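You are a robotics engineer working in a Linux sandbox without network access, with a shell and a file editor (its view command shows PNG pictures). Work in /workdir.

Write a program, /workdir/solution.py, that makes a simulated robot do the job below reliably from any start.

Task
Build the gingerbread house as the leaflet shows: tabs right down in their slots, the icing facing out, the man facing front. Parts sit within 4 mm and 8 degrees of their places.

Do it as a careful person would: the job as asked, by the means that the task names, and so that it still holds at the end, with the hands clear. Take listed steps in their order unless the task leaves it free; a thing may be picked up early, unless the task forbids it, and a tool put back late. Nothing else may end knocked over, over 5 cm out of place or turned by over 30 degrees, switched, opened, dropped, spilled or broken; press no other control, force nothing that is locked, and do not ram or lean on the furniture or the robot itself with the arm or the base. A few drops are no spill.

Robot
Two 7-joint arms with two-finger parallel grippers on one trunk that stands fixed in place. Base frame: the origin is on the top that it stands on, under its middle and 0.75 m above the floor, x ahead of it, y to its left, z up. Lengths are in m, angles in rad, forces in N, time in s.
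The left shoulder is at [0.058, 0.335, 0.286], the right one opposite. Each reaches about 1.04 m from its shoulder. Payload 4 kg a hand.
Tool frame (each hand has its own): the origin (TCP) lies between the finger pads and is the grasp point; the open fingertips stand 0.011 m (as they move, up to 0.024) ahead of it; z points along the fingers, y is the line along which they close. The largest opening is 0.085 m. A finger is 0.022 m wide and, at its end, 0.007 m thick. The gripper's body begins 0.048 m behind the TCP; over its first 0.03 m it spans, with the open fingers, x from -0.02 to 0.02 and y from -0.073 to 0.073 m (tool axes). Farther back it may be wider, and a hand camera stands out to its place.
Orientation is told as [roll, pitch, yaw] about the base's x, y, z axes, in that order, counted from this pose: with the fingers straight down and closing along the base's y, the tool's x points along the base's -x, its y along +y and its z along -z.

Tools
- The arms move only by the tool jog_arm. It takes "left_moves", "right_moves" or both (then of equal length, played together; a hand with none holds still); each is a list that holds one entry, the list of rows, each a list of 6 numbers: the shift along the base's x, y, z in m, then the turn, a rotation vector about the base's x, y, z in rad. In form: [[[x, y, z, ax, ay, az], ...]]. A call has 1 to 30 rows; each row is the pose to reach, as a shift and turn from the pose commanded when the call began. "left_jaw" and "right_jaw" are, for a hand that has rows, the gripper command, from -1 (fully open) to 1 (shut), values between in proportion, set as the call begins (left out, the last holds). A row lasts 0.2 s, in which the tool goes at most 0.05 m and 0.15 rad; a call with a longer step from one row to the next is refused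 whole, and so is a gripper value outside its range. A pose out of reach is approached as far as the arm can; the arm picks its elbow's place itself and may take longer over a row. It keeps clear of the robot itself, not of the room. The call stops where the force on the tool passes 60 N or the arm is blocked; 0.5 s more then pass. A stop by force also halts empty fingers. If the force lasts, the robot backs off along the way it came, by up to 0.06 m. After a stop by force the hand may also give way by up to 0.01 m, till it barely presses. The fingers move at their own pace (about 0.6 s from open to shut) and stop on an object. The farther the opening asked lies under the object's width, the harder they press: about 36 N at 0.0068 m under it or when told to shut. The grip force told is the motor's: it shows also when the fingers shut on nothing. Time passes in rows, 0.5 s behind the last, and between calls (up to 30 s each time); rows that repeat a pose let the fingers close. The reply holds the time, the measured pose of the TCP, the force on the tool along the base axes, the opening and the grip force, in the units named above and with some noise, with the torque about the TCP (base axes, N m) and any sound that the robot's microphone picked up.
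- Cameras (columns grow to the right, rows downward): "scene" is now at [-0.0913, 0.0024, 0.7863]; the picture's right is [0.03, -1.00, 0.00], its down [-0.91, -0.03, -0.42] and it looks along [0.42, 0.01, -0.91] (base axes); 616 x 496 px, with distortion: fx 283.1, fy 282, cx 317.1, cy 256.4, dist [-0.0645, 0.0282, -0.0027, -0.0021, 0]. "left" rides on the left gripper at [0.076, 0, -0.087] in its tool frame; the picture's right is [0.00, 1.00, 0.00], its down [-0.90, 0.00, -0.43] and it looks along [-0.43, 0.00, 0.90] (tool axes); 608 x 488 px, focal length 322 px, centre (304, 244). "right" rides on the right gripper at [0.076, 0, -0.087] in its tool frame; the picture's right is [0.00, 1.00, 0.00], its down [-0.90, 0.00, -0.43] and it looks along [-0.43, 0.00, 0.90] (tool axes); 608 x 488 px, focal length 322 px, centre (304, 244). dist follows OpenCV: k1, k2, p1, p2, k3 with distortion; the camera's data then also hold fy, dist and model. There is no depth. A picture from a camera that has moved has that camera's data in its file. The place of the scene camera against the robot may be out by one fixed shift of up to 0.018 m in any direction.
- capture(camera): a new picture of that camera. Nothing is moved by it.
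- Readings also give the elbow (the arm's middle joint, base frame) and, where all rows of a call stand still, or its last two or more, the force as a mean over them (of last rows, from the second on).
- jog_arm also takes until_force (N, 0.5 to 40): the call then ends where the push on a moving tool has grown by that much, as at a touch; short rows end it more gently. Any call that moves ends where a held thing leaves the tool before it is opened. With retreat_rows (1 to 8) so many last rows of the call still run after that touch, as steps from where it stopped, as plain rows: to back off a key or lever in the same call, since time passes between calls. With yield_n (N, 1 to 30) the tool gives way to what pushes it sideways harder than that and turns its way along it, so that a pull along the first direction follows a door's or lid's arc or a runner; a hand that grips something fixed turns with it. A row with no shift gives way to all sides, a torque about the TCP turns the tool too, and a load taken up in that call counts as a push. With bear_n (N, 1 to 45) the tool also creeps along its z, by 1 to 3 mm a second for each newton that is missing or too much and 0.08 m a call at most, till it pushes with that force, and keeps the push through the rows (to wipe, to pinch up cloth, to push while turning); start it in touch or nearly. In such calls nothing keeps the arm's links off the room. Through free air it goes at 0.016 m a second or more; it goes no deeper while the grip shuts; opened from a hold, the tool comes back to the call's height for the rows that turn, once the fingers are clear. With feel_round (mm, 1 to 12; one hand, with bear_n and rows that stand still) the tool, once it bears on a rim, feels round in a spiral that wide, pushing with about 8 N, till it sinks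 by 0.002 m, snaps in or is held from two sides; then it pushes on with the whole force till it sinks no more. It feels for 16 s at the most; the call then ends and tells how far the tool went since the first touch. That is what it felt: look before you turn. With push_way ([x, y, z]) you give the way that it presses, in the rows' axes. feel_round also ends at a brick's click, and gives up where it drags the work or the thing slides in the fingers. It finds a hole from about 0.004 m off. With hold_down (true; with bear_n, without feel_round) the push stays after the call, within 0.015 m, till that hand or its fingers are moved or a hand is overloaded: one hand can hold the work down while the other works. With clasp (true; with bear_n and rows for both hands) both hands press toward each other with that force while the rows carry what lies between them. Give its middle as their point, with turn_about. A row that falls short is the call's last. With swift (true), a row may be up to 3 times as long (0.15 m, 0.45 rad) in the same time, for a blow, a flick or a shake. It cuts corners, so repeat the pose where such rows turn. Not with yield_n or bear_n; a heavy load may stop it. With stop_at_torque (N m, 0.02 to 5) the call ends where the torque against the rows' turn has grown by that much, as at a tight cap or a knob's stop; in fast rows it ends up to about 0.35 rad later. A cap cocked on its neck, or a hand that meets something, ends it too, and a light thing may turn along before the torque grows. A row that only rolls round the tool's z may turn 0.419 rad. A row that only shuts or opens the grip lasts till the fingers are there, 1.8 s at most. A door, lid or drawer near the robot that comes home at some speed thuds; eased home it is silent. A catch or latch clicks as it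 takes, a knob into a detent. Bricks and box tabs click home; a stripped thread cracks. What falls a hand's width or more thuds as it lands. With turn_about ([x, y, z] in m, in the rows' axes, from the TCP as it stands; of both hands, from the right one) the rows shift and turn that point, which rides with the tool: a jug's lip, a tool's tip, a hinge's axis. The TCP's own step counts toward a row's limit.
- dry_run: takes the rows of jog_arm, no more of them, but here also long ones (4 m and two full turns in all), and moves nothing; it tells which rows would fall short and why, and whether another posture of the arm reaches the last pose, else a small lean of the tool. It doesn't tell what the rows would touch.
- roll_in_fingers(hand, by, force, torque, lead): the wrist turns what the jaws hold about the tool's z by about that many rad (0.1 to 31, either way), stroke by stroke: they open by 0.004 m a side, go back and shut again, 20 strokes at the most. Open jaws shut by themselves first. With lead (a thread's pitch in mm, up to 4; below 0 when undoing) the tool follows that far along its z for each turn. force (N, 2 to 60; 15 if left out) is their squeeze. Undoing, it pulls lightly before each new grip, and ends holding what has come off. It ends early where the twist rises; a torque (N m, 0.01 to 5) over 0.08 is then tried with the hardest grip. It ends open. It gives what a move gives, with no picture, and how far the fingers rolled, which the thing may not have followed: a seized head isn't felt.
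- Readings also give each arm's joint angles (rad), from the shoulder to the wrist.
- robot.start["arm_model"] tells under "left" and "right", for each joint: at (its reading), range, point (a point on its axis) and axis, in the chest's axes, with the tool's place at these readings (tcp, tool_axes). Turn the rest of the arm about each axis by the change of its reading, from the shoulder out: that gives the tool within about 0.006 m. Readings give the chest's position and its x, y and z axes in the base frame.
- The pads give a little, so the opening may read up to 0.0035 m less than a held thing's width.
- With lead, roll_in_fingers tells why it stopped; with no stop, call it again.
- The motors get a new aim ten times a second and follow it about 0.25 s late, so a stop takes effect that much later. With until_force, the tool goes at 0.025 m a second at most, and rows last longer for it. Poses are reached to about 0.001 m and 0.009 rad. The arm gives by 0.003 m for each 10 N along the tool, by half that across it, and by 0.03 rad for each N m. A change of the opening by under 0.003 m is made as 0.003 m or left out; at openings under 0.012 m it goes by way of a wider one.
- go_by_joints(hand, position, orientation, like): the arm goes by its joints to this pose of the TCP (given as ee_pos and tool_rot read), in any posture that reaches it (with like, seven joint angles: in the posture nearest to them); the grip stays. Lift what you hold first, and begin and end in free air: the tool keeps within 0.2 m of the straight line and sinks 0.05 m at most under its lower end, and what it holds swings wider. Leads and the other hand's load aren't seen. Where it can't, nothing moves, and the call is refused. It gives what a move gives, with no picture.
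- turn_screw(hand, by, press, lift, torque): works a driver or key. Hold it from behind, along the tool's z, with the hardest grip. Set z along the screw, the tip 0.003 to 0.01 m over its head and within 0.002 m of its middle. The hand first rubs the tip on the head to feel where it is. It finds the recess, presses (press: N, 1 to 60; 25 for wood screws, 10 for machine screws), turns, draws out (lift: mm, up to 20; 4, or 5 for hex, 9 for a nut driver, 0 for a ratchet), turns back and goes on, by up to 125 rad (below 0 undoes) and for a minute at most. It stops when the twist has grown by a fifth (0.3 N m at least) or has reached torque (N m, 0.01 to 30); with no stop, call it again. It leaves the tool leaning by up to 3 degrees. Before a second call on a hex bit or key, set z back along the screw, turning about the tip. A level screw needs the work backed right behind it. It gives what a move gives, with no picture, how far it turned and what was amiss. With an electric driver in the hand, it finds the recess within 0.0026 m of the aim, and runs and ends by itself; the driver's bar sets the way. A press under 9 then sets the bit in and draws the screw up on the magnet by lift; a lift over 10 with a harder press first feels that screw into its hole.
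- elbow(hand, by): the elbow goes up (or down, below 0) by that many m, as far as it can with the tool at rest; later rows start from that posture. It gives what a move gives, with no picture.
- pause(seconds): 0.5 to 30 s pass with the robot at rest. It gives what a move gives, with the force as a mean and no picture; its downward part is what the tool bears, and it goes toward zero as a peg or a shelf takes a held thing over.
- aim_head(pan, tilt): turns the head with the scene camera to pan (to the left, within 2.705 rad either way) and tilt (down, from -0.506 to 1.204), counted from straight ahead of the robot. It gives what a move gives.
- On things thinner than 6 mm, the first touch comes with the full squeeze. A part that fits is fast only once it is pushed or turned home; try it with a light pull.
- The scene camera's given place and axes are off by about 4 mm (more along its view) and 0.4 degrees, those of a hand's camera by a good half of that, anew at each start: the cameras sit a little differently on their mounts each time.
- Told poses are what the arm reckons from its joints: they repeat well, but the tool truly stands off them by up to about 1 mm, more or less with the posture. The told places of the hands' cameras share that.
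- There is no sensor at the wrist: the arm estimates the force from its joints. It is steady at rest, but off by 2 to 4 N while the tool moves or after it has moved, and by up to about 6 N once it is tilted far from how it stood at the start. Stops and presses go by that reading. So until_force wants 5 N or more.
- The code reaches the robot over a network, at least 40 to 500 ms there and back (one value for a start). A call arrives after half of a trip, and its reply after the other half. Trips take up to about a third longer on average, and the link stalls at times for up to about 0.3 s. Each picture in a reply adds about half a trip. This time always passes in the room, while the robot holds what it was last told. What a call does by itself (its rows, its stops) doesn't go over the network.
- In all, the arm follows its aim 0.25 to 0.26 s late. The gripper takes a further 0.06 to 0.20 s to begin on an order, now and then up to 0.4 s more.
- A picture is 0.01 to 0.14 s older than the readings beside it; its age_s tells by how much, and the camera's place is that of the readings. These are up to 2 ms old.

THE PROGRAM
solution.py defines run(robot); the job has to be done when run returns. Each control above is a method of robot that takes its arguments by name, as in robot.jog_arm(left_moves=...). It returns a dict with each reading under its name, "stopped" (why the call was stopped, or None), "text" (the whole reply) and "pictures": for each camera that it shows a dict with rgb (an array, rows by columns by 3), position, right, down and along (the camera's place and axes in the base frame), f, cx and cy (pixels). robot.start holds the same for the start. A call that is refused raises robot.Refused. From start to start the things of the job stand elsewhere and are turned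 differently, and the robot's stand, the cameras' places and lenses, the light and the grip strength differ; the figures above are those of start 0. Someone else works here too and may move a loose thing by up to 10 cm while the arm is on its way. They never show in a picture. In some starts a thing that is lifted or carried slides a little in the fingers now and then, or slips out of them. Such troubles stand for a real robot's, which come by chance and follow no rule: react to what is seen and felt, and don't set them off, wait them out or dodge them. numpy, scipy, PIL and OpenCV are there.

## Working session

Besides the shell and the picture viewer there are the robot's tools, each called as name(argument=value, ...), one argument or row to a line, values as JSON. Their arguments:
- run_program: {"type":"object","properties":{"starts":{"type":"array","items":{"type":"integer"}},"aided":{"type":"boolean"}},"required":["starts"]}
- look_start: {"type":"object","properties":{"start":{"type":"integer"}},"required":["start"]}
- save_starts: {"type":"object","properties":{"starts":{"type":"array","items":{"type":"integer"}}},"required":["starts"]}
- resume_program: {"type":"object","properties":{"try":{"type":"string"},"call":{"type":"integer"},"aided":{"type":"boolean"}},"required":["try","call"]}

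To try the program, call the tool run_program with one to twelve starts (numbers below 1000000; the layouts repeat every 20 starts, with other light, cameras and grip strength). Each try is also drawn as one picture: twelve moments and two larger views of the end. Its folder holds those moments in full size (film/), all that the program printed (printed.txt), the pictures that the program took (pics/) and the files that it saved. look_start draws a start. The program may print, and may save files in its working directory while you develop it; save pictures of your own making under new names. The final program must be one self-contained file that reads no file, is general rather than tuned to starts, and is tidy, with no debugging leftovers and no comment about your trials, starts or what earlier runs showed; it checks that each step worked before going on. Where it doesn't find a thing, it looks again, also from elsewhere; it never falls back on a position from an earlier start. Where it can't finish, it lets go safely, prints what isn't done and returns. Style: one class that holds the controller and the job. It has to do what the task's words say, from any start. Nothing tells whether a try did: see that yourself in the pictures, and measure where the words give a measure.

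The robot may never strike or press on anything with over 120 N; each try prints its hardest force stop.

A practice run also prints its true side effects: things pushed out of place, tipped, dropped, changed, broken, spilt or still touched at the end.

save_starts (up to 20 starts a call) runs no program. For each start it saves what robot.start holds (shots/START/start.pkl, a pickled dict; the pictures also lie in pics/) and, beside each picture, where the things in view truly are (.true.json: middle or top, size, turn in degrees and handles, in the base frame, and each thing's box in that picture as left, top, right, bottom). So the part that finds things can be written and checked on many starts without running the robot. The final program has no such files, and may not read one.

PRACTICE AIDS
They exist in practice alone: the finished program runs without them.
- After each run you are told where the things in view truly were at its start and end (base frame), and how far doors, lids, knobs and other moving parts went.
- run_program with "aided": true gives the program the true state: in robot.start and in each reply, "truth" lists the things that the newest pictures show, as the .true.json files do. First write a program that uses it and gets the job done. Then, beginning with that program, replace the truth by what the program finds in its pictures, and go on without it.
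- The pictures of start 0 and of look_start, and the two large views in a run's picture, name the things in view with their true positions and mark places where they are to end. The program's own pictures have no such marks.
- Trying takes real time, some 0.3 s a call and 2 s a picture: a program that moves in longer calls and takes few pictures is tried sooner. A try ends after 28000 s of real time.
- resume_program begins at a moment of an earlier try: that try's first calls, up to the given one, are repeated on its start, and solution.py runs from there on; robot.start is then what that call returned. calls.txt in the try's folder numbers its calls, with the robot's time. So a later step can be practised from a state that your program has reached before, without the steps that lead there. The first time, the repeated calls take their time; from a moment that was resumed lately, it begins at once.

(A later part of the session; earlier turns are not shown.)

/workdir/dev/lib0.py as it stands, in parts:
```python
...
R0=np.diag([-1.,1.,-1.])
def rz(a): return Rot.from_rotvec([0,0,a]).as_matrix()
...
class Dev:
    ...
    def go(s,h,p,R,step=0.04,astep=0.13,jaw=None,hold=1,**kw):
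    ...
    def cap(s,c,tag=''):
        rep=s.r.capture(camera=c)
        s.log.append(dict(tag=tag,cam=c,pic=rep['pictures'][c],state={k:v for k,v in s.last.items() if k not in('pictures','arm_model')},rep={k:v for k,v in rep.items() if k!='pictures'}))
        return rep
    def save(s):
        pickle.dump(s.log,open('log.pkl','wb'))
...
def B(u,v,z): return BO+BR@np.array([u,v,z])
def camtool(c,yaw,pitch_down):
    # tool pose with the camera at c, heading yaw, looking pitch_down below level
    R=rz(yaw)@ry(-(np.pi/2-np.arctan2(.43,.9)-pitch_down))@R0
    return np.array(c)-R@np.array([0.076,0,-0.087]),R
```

```bash
cd /workdir; ls -R runs/002_start8; cut -c1-900 runs/002_start8/printed.txt; cat runs/002_start8/calls.txt | cut -c1-200; python3 -c "
from PIL import Image
import glob
f=sorted(glob.glob('runs/002_start8/pics/*left.png'))[-8:]
print(f)
M=Image.new('RGB',(608*3,488*3))
for i,x in enumerate(f): M.paste(Image.open(x),(608*(i%3),488*(i//3)))
M.save('m0.png')"
```

```text
runs/002_start8:
calls.txt
film
film.png
log.pkl
pics
printed.txt
solution.py

runs/002_start8/film:
00_0s.png
01_0s.png
02_5s.png
03_5s.png
04_5s.png
05_11s.png
06_11s.png
07_17s.png
08_17s.png
09_17s.png
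10_17s.png
11_17s.png

runs/002_start8/pics:
000_left.json
000_left.png
000_right.json
000_right.png
000_scene.json
000_scene.png
004_left.json
004_left.png
006_left.json
006_left.png
008_left.json
008_left.png
011_left.json
011_left.png
013_left.json
013_left.png
015_left.json
015_left.png
017_left.json
017_left.png
020_left.json
020_left.png
left t 2.8 err 0.0005 0.0056 [0.295, 0.48, -0.302, 1.18, 0.136, 1.497, 1.342] [0.246, 0.279, 0.6601] []
t: 2.8
left_ee_pos: [0.5059, 0.1023, 0.3297]
left_tool_rot: [-0.003, 0.002, 1.226]
left_ft_force: [0.3, 0.3, 0.6]
left_ft_torque: [-0.25, 0.15, -0.01]
left_gripper_width: 0.0851
left_grasp_force: 0.0
left_joint angles: [0.295, 0.48, -0.302, 1.18, 0.136, 1.497, 1.342]
left_elbow: [0.246, 0.279, 0.6601]
right_ee_pos: [0.499, -0.3354, 0.2443]
right_tool_rot: [0.0, 0.0, 0.0]
right_ft_force: [0.0, 0.0, 0.1]
right_ft_torque: [0.04, 0.0, 0.03]
right_gripper_width: 0.0851
right_grasp_force: 0.1
right_joint angles: [0.508, 0.424, 0.759, 1.634, -0.309, 1.206, -2.824]
right_elbow: [0.2179, -0.2499, 0.6671]
left joints allow a turn about the tool's z of: [2.269, -5.236]
chest position: [0.0001, -0.0, 0.2859]
chest axes: [[1.0, 0.0, 0.0], [0.0, 1.0, 0.0], [0.0, 0.0, 1.0]]
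head pan, tilt: [-0.028, 1.084]
{'stopped': None, 't': 2.8, 'left_ee_pos': [0.5059, 0.1023, 0.3297], 'left_tool_rot': [-0.003, 0.002, 1.226], 'left_ft_force': [0.3, 0.3, 0.6], 'left_ft_torque': [-0.25, 0.15, -0.01], 'left_gripper_width': 0.0851, 'left_grasp_force': 0.0, 'left_joint angles': [0.295, 0.48, -0.302, 1.18, 0.136, 1.497, 1.342], 'left_elbow': [0.246, 0.279, 0.6601], 'right_ee_pos': [0.499, -0.3354, 0.2443], 'right_tool_rot': [0.0, 0.0, 0.0], 'right_ft_force': [0.0, 0.0, 0.1], 'right_ft_torque': [0.04, 0.0, 0.03], 'right_gripper_width': 0.0851, 'right_grasp_force': 0.1, 'right_joint angles': [0.508, 0.424, 0.759, 1.634, -0.309, 1.206, -2.824], 'right_elbow': [0.2179, -0.2499, 0.6671], "left joints allow a turn about the tool's z of": [2.269, -5.236], 'chest position': [0.0001, -0.0, 0.2859], 'chest axes': [[1.0, 0.0, 0.0], [0.0, 1.0, 0.0], [0.0, 0.0, 1.0]], 'head pan, tilt': [-0.028, 1.084], 'truth': [{'name'
left t 5.4 err 0.0005 0.0047 [0.602, 0.412, -0.106, 1.264, 0.04, 1.468, 0.079] [0.2009, 0.2399, 0.672] []
taken
{'stopped': None, 'taken': '', 'truth': [{'name': 'door gable', 'centre': [0.263, -0.143, 0.076], 'size': [0.149, 0.011, 0.128], 'yaw': 45.0, 'tilt': 0, 'foot_top_z': [0.012, 0.141]}, {'name': 'window gable', 'centre': [0.173, -0.053, 0.076], 'size': [0.149, 0.008, 0.128], 'yaw': 45.0, 'tilt': 0, 'foot_top_z': [0.012, 0.141]}, {'name': 'gingerbread wall', 'centre': [0.581, 0.204, 0.043], 'size': [0.09, 0.011, 0.062], 'yaw': 45.0, 'tilt': 0, 'foot_top_z': [0.012, 0.075]}, {'name': 'gingerbread wall', 'centre': [0.507, 0.278, 0.043], 'size': [0.09, 0.011, 0.062], 'yaw': 45.0, 'tilt': 0, 'foot_top_z': [0.012, 0.075]}, {'name': 'gingerbread fir', 'centre': [0.315, -0.251, 0.054], 'size': [0.052, 0.008, 0.084], 'yaw': 45.0, 'tilt': 0, 'foot_top_z': [0.012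, 0.097]}, {'name': 'gingerbread fir', 'centre': [0.704, 0.152, 0.054], 'size': [0.052, 0.008, 0.084], 'yaw': 45.0, 'tilt': 0, 'foot_top_z':
left t 7.3 err 0.0006 0.0062 [0.59, 0.408, -0.103, 1.51, 0.066, 1.562, 0.079] [0.2011, 0.2421, 0.6721] []
left t 9.1 err 0.0005 0.0035 [0.312, 0.276, -0.017, 1.74, 0.15, 1.433, 0.408] [0.1709, 0.3001, 0.6907] []
left t 10.9 err 0.0005 0.0019 [0.518, 0.202, -0.134, 1.843, 0.07, 1.435, 0.108] [0.1349, 0.2931, 0.698] []
left t 12.4 err 0.0007 0.0019 [0.744, 0.215, -0.267, 1.834, -0.019, 1.431, -0.223] [0.1292, 0.2742, 0.6971] []
left t 14.1 err 0.0006 0.0036 [0.789, 0.529, -0.208, 1.819, 0.021, 1.223, -0.222] [0.213, 0.184, 0.6501] []
left t 15.6 err 0.0004 0.0054 [0.557, 0.518, -0.14, 1.824, 0.112, 1.23, 0.026] [0.2391, 0.2251, 0.652] []
left t 17.2 err 0.0009 0.0059 [0.344, 0.569, -0.073, 1.719, 0.197, 1.262, 0.267] [0.275, 0.2592, 0.64] []
1 2.8 s jog_arm
2 5.4 s jog_arm
3 5.5 s capture
4 7.3 s jog_arm
5 7.4 s capture
6 9.1 s jog_arm
7 9.2 s capture
8 10.9 s jog_arm
9 11.0 s capture
10 12.4 s jog_arm
11 12.6 s capture
12 14.1 s jog_arm
13 14.2 s capture
14 15.6 s jog_arm
15 15.8 s capture
16 17.2 s jog_arm
17 17.3 s capture
['runs/002_start8/pics/004_left.png', 'runs/002_start8/pics/006_left.png', 'runs/002_start8/pics/008_left.png', 'runs/002_start8/pics/011_left.png', 'runs/002_start8/pics/013_left.png', 'runs/002_start8/pics/015_left.png', 'runs/002_start8/pics/017_left.png', 'runs/002_start8/pics/020_left.png']
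```

View /workdir/m0.png

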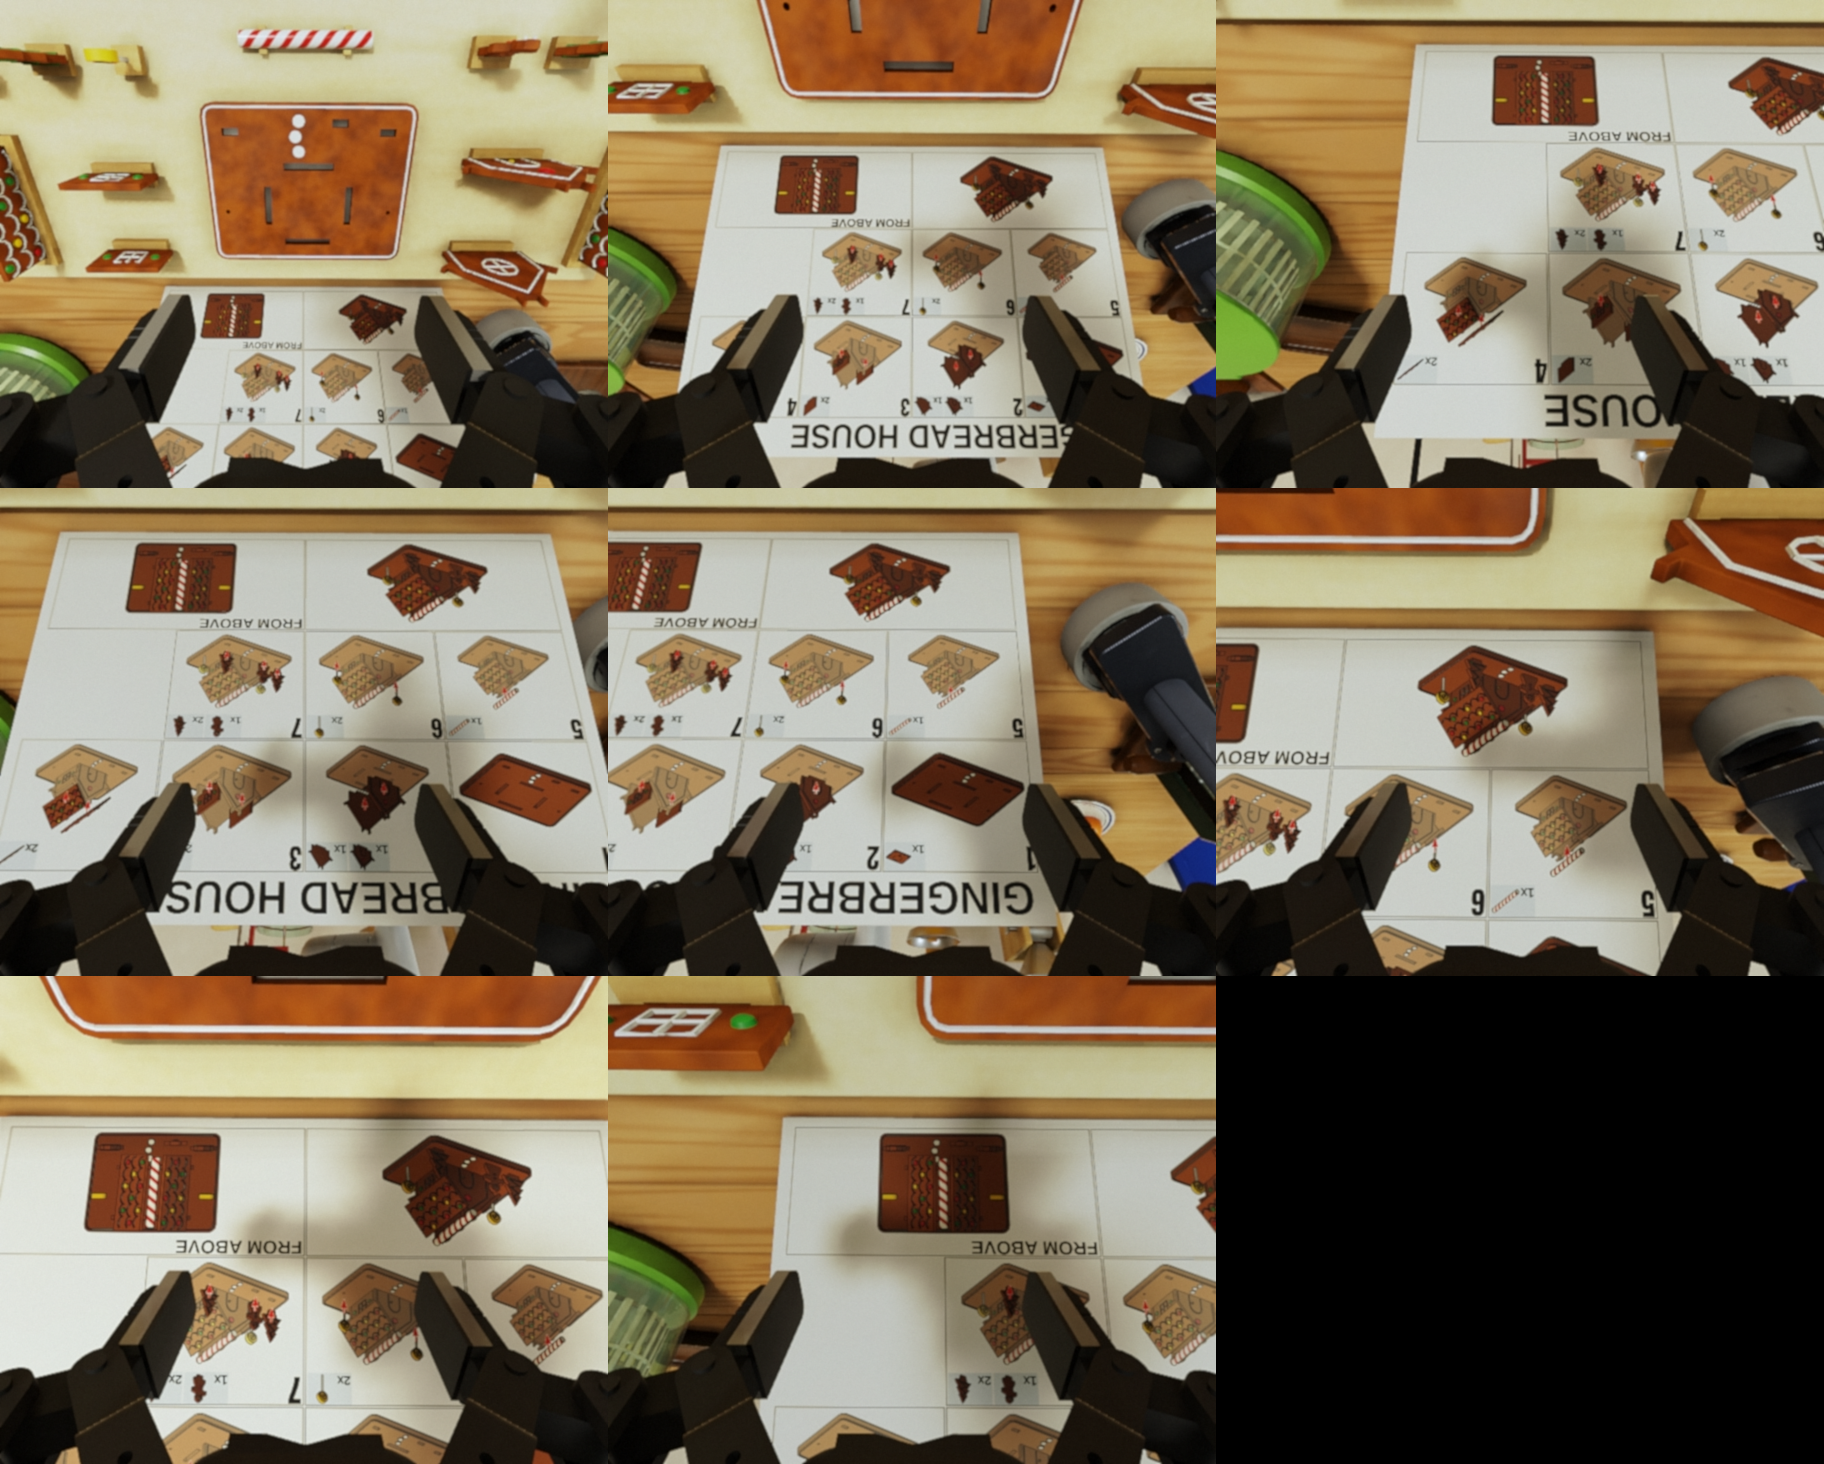

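View /workdir/runs/002_start8/film.png

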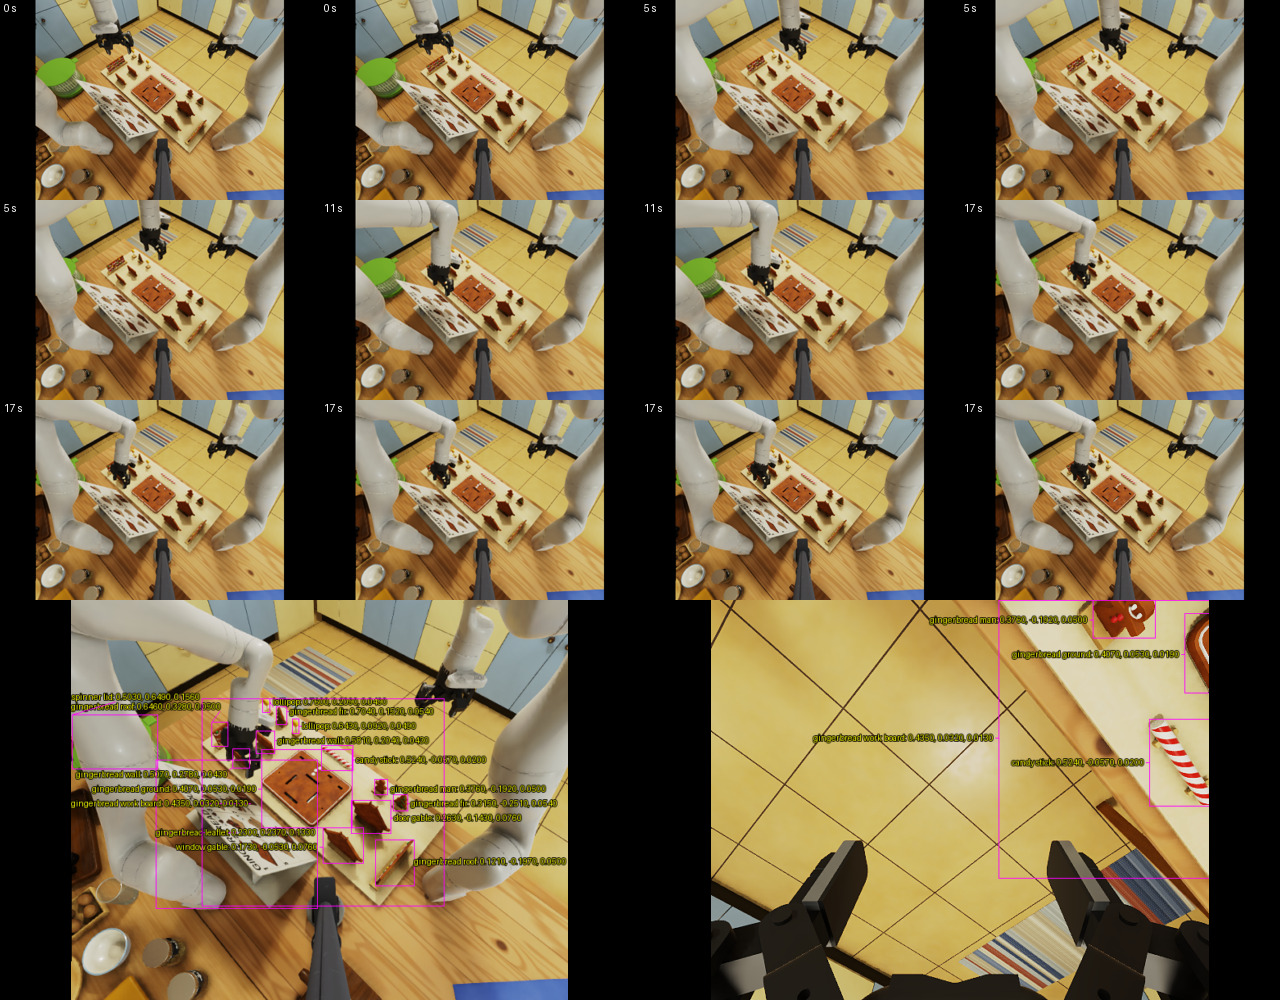

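```bash
cd /workdir; cat dev/lib0.py > solution.py; cat >> solution.py <<'E'
def run(robot):
    d=Dev(robot); D=np.radians
    d.go('left',B(0.1,0,0.33),rz(D(70))@R0)
    d.go('left',B(0.0,0,0.33),rz(D(135))@R0)
    d.cap('left','top')
    # leaflet close
    for (u,v,z) in [(0.15,0.17,0.335),(0.05,0.17,0.335),(-0.05,0.17,0.335),(-0.13,0.17,0.335),(-0.13,0.13,0.27),(-0.05,0.13,0.27),(0.05,0.13,0.27),(0.09,0.1,0.19),(-0.1,0.1,0.19)]:
        d.go('left',*camtool(B(u,v,z),D(135),D(50)))
        d.cap('left','leaf')
    d.go('left',B(0.0,0,0.3),rz(D(135))@R0)
    # ground close
    for (u,v) in [(0,-0.06),(-0.06,-0.08),(0.06,-0.08),(0.06,0.02),(-0.06,0.02)]:
        d.go('left',*camtool(B(u,v,0.17),D(135),D(70)))
        d.cap('left','ground')
    d.go('left',B(0.0,0,0.3),rz(D(135))@R0)
    for (u,v,z) in [(0.225,0.04,0.2),(0.225,-0.06,0.2),(0.2,-0.2,0.22),(0.3,-0.2,0.22)]:
        d.go('left',*camtool(B(u,v,z),D(135),D(55)))
        d.cap('left','parts')
    d.go('left',B(0.2,0,0.3),rz(D(135))@R0)
    d.go('left',B(0.2,0.05,0.25),rz(D(45))@R0)
    d.go('left',*camtool(B(0.25,0.06,0.2),D(45),D(50)));d.cap('left','roof')
    d.go('left',B(0.2,0.05,0.25),rz(D(45))@R0)
    d.go('left',B(0.0,-0.05,0.3),rz(D(135))@R0)
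    for (u,v,z) in [(-0.245,-0.0,0.27),(-0.245,-0.12,0.27),(-0.245,-0.22,0.22)]:
        d.go('left',*camtool(B(u,v,z),D(135),D(50)))
        d.cap('left','parts')
    d.save()
E
cat > dev/mont.py <<'E'
import sys,pickle,numpy as np,cv2
run=sys.argv[1]; idx=eval(sys.argv[2]); out=sys.argv[3]; rot=int(sys.argv[4]) if len(sys.argv)>4 else 1
sc=float(sys.argv[5]) if len(sys.argv)>5 else 1
L=pickle.load(open(run+'/log.pkl','rb'))
ims=[]
for i in idx:
    im=L[i]['pic']['rgb'][:,:,::-1].copy()
    if rot: im=im[::-1,::-1].copy()
    im=cv2.resize(im,(int(608*sc),int(488*sc)),interpolation=cv2.INTER_CUBIC)
    cv2.putText(im,f"{i} {L[i]['tag']}",(5,20),0,0.6,(255,0,0),2); ims.append(im)
n=max(1,int(3.1//sc)); n=min(n,len(ims))
while len(ims)%n: ims.append(np.zeros_like(ims[0]))
cv2.imwrite(out,np.vstack([np.hstack(ims[i:i+n]) for i in range(0,len(ims),n)]))
E
```

```text
(no output)
```

run_program(
  starts=[8],
)

```text
start 8: the program ran to its end; ended at 61 s after 53 calls; force stops 0; side effects: none; picture: runs/003_start8/film.png
truly, at the start (base frame, m): door gable middle [0.263, -0.143, 0.076], turned 45.0 degrees; window gable middle [0.173, -0.053, 0.076], turned 45.0 degrees; gingerbread wall middle [0.581, 0.204, 0.043], turned 45.0 degrees; gingerbread wall middle [0.507, 0.278, 0.043], turned 45.0 degrees; gingerbread fir middle [0.315, -0.251, 0.054], turned 45.0 degrees; gingerbread fir middle [0.704, 0.152, 0.054], turned 45.0 degrees; gingerbread man middle [0.376, -0.192, 0.05], turned 45.0 degrees; gingerbread roof middle [0.121, -0.197, 0.05], turned 135.0 degrees; gingerbread roof middle [0.646, 0.328, 0.05], turned -45.0 degrees; candy stick middle [0.524, -0.057, 0.02], turned 45.0 degrees; lollipop middle [0.643, 0.092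, 0.049], turned 45.0 degrees; lollipop middle [0.76, 0.209, 0.049], turned 45.0 degrees; gingerbread leaflet middle [0.23, 0.237, 0.133], turned 45.0 degrees; gingerbread ground middle [0.407, 0.053, 0.019], turned 45.0 degrees; gingerbread work board middle [0.435, 0.032, 0.013], turned 45.0 degrees
truly, at the end (base frame, m): door gable middle [0.263, -0.143, 0.076], turned 45.0 degrees; window gable middle [0.173, -0.053, 0.076], turned 45.0 degrees; gingerbread wall middle [0.581, 0.204, 0.043], turned 45.0 degrees; gingerbread wall middle [0.507, 0.278, 0.043], turned 45.0 degrees; gingerbread fir middle [0.315, -0.251, 0.054], turned 45.0 degrees; gingerbread fir middle [0.704, 0.152, 0.054], turned 45.0 degrees; gingerbread man middle [0.376, -0.192, 0.05], turned 45.0 degrees; gingerbread roof middle [0.121, -0.197, 0.05], turned 135.0 degrees; gingerbread roof middle [0.646, 0.328, 0.05], turned -45.0 degrees; candy stick middle [0.524, -0.057, 0.02], turned 45.0 degrees; lollipop middle [0.76, 0.209, 0.049], turned 45.0 degrees; gingerbread work board middle [0.435, 0.032, 0.013], turned 45.0 degrees; gingerbread ground middle [0.407, 0.053, 0.019], turned 45.0 degrees
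truly, parts that move: spinner lid turns from 0 (shut) to 100 (open) degrees: -0 at the start, -0 to -0 on the way, -0 at the end; coffee mill crank turns from 0 (shut) to 360 (open) degrees: -0 at the start, -0 to -0 on the way, -0 at the end; spinner basket turns from 0 (shut) to 360 (open) degrees: -0 at the start, -0 to -0 on the way, -0 at the end
 0.157] [0.2621, 0.2646, 0.6492] []
left t 31.7 err 0.0003 0.0038 [0.712, 0.503, -0.119, 2.115, 0.152, 0.435, -0.161] [0.2161, 0.2021, 0.655] []
left t 34.0 err 0.0003 0.0023 [0.559, 0.426, -0.175, 1.344, 0.073, 1.377, 0.058] [0.2089, 0.2431, 0.6699] []
left t 36.5 err 0.0004 0.0030 [0.145, 0.616, -0.035, 1.637, 0.133, 1.031, 0.534] [0.301, 0.3001, 0.6301] []
left t 38.0 err 0.0005 0.0022 [0.25, 0.784, -0.042, 1.293, 0.115, 1.213, 0.457] [0.349, 0.2621, 0.584] []
left t 39.9 err 0.0006 0.0022 [0.394, 1.094, -0.035, 0.562, 0.091, 1.641, 0.374] [0.4072, 0.191, 0.4789] []
SHORT t: 41.7
left_ee_pos: [0.7074, 0.1485, 0.1463]
left_tool_rot: [0.004, -0.161, 2.355]
left_ft_force: [-0.2, 0.6, 0.0]
left_ft_torque: [-0.17, 0.01, -0.11]
left_gripper_width: 0.0851
left_grasp_force: 0.0
left_joint angles: [0.305, 1.328, 0.04, 0.033, 0.037, 1.923, 0.504]
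left_elbow: [0.4509, 0.2119, 0.3869]
left hand out of reach, approached as far as the arm can: row 3 (row 3: joint 4 at its end (1 is at the shoulder); short by 0.025 m and 0.0 rad)
right_ee_pos: [0.499, -0.3353, 0.2443]
right_tool_rot: [0.0, 0.0, 0.0]
right_ft_force: [0.0, 0.0, 0.0]
right_ft_torque: [0.02, 0.0, 0.03]
right_gripper_width: 0.0851
right_grasp_force: 0.1
right_joint angles: [0.508, 0.424, 0.759, 1.634, -0.309, 1.206, -2.824]
right_elbow: [0.2179, -0.2499, 0.6671]
left joints allow a turn about the tool's z of: [2.443, -3.491]
chest position: [0.0001, -0.0, 0.2859]
chest axes: [[1.0, 0.0, 0.0], [0.0, 1.0, 0.0], [0.0, 0.0, 1.0]]
head pan, tilt: [-0.028, 1.084]
left t 41.7 err 0.0250 0.0058 [0.305, 1.328, 0.04, 0.033, 0.037, 1.923, 0.504] [0.4509, 0.2119, 0.3869] []
left t 44.3 err 0.0004 0.0040 [0.339, 0.565, 0.087, 1.103, -0.045, 1.473, 0.525] [0.2751, 0.2599, 0.641] []
left t 47.7 err 0.0003 0.0079 [0.086, 0.501, -0.258, 1.4, 0.131, 1.251, 1.998] [0.2599, 0.318, 0.6562] []
left t 49.5 err 0.0008 0.0072 [0.045, 0.691, -0.124, 1.484, 0.37, 0.846, 1.988] [0.3271, 0.323, 0.6108] []
left t 51.5 err 0.0008 0.0084 [0.086, 0.497, -0.255, 1.403, 0.127, 1.25, 2.002] [0.259, 0.3178, 0.6559] []
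left t 54.9 err 0.0005 0.0067 [0.702, 0.541, 0.033, 1.147, -0.012, 1.456, 0.113] [0.229, 0.1939, 0.646] []
left t 57.3 err 0.0008 0.0087 [1.154, 0.543, -0.049, 1.497, -0.07, 1.339, -0.389] [0.153, 0.134, 0.6457] []
left t 58.9 err 0.0009 0.0091 [1.094, 0.808, -0.03, 0.997, -0.054, 1.581, -0.326] [0.204, 0.062, 0.5771] []
left t 60.6 err 0.0008 0.0069 [1.059, 1.194, -0.01, 0.335, -0.056, 1.859, -0.291] [0.256, -0.0091, 0.441] []
```

```bash
cd /workdir; ls . dev runs; python3 dev/mont.py runs/003_start8 "range(1,10)" m0.png; python3 dev/mont.py runs/003_start8 "range(10,19)" m1.png; python3 dev/mont.py runs/003_start8 "range(19,23)" m2.png 1 1.5
```

```text
.:
dev
m0.png
m1.png
pics
runs
shots
solution.py
start0
tab.py

dev:
lib0.py
mont.py

runs:
002_start8
003_start8
```

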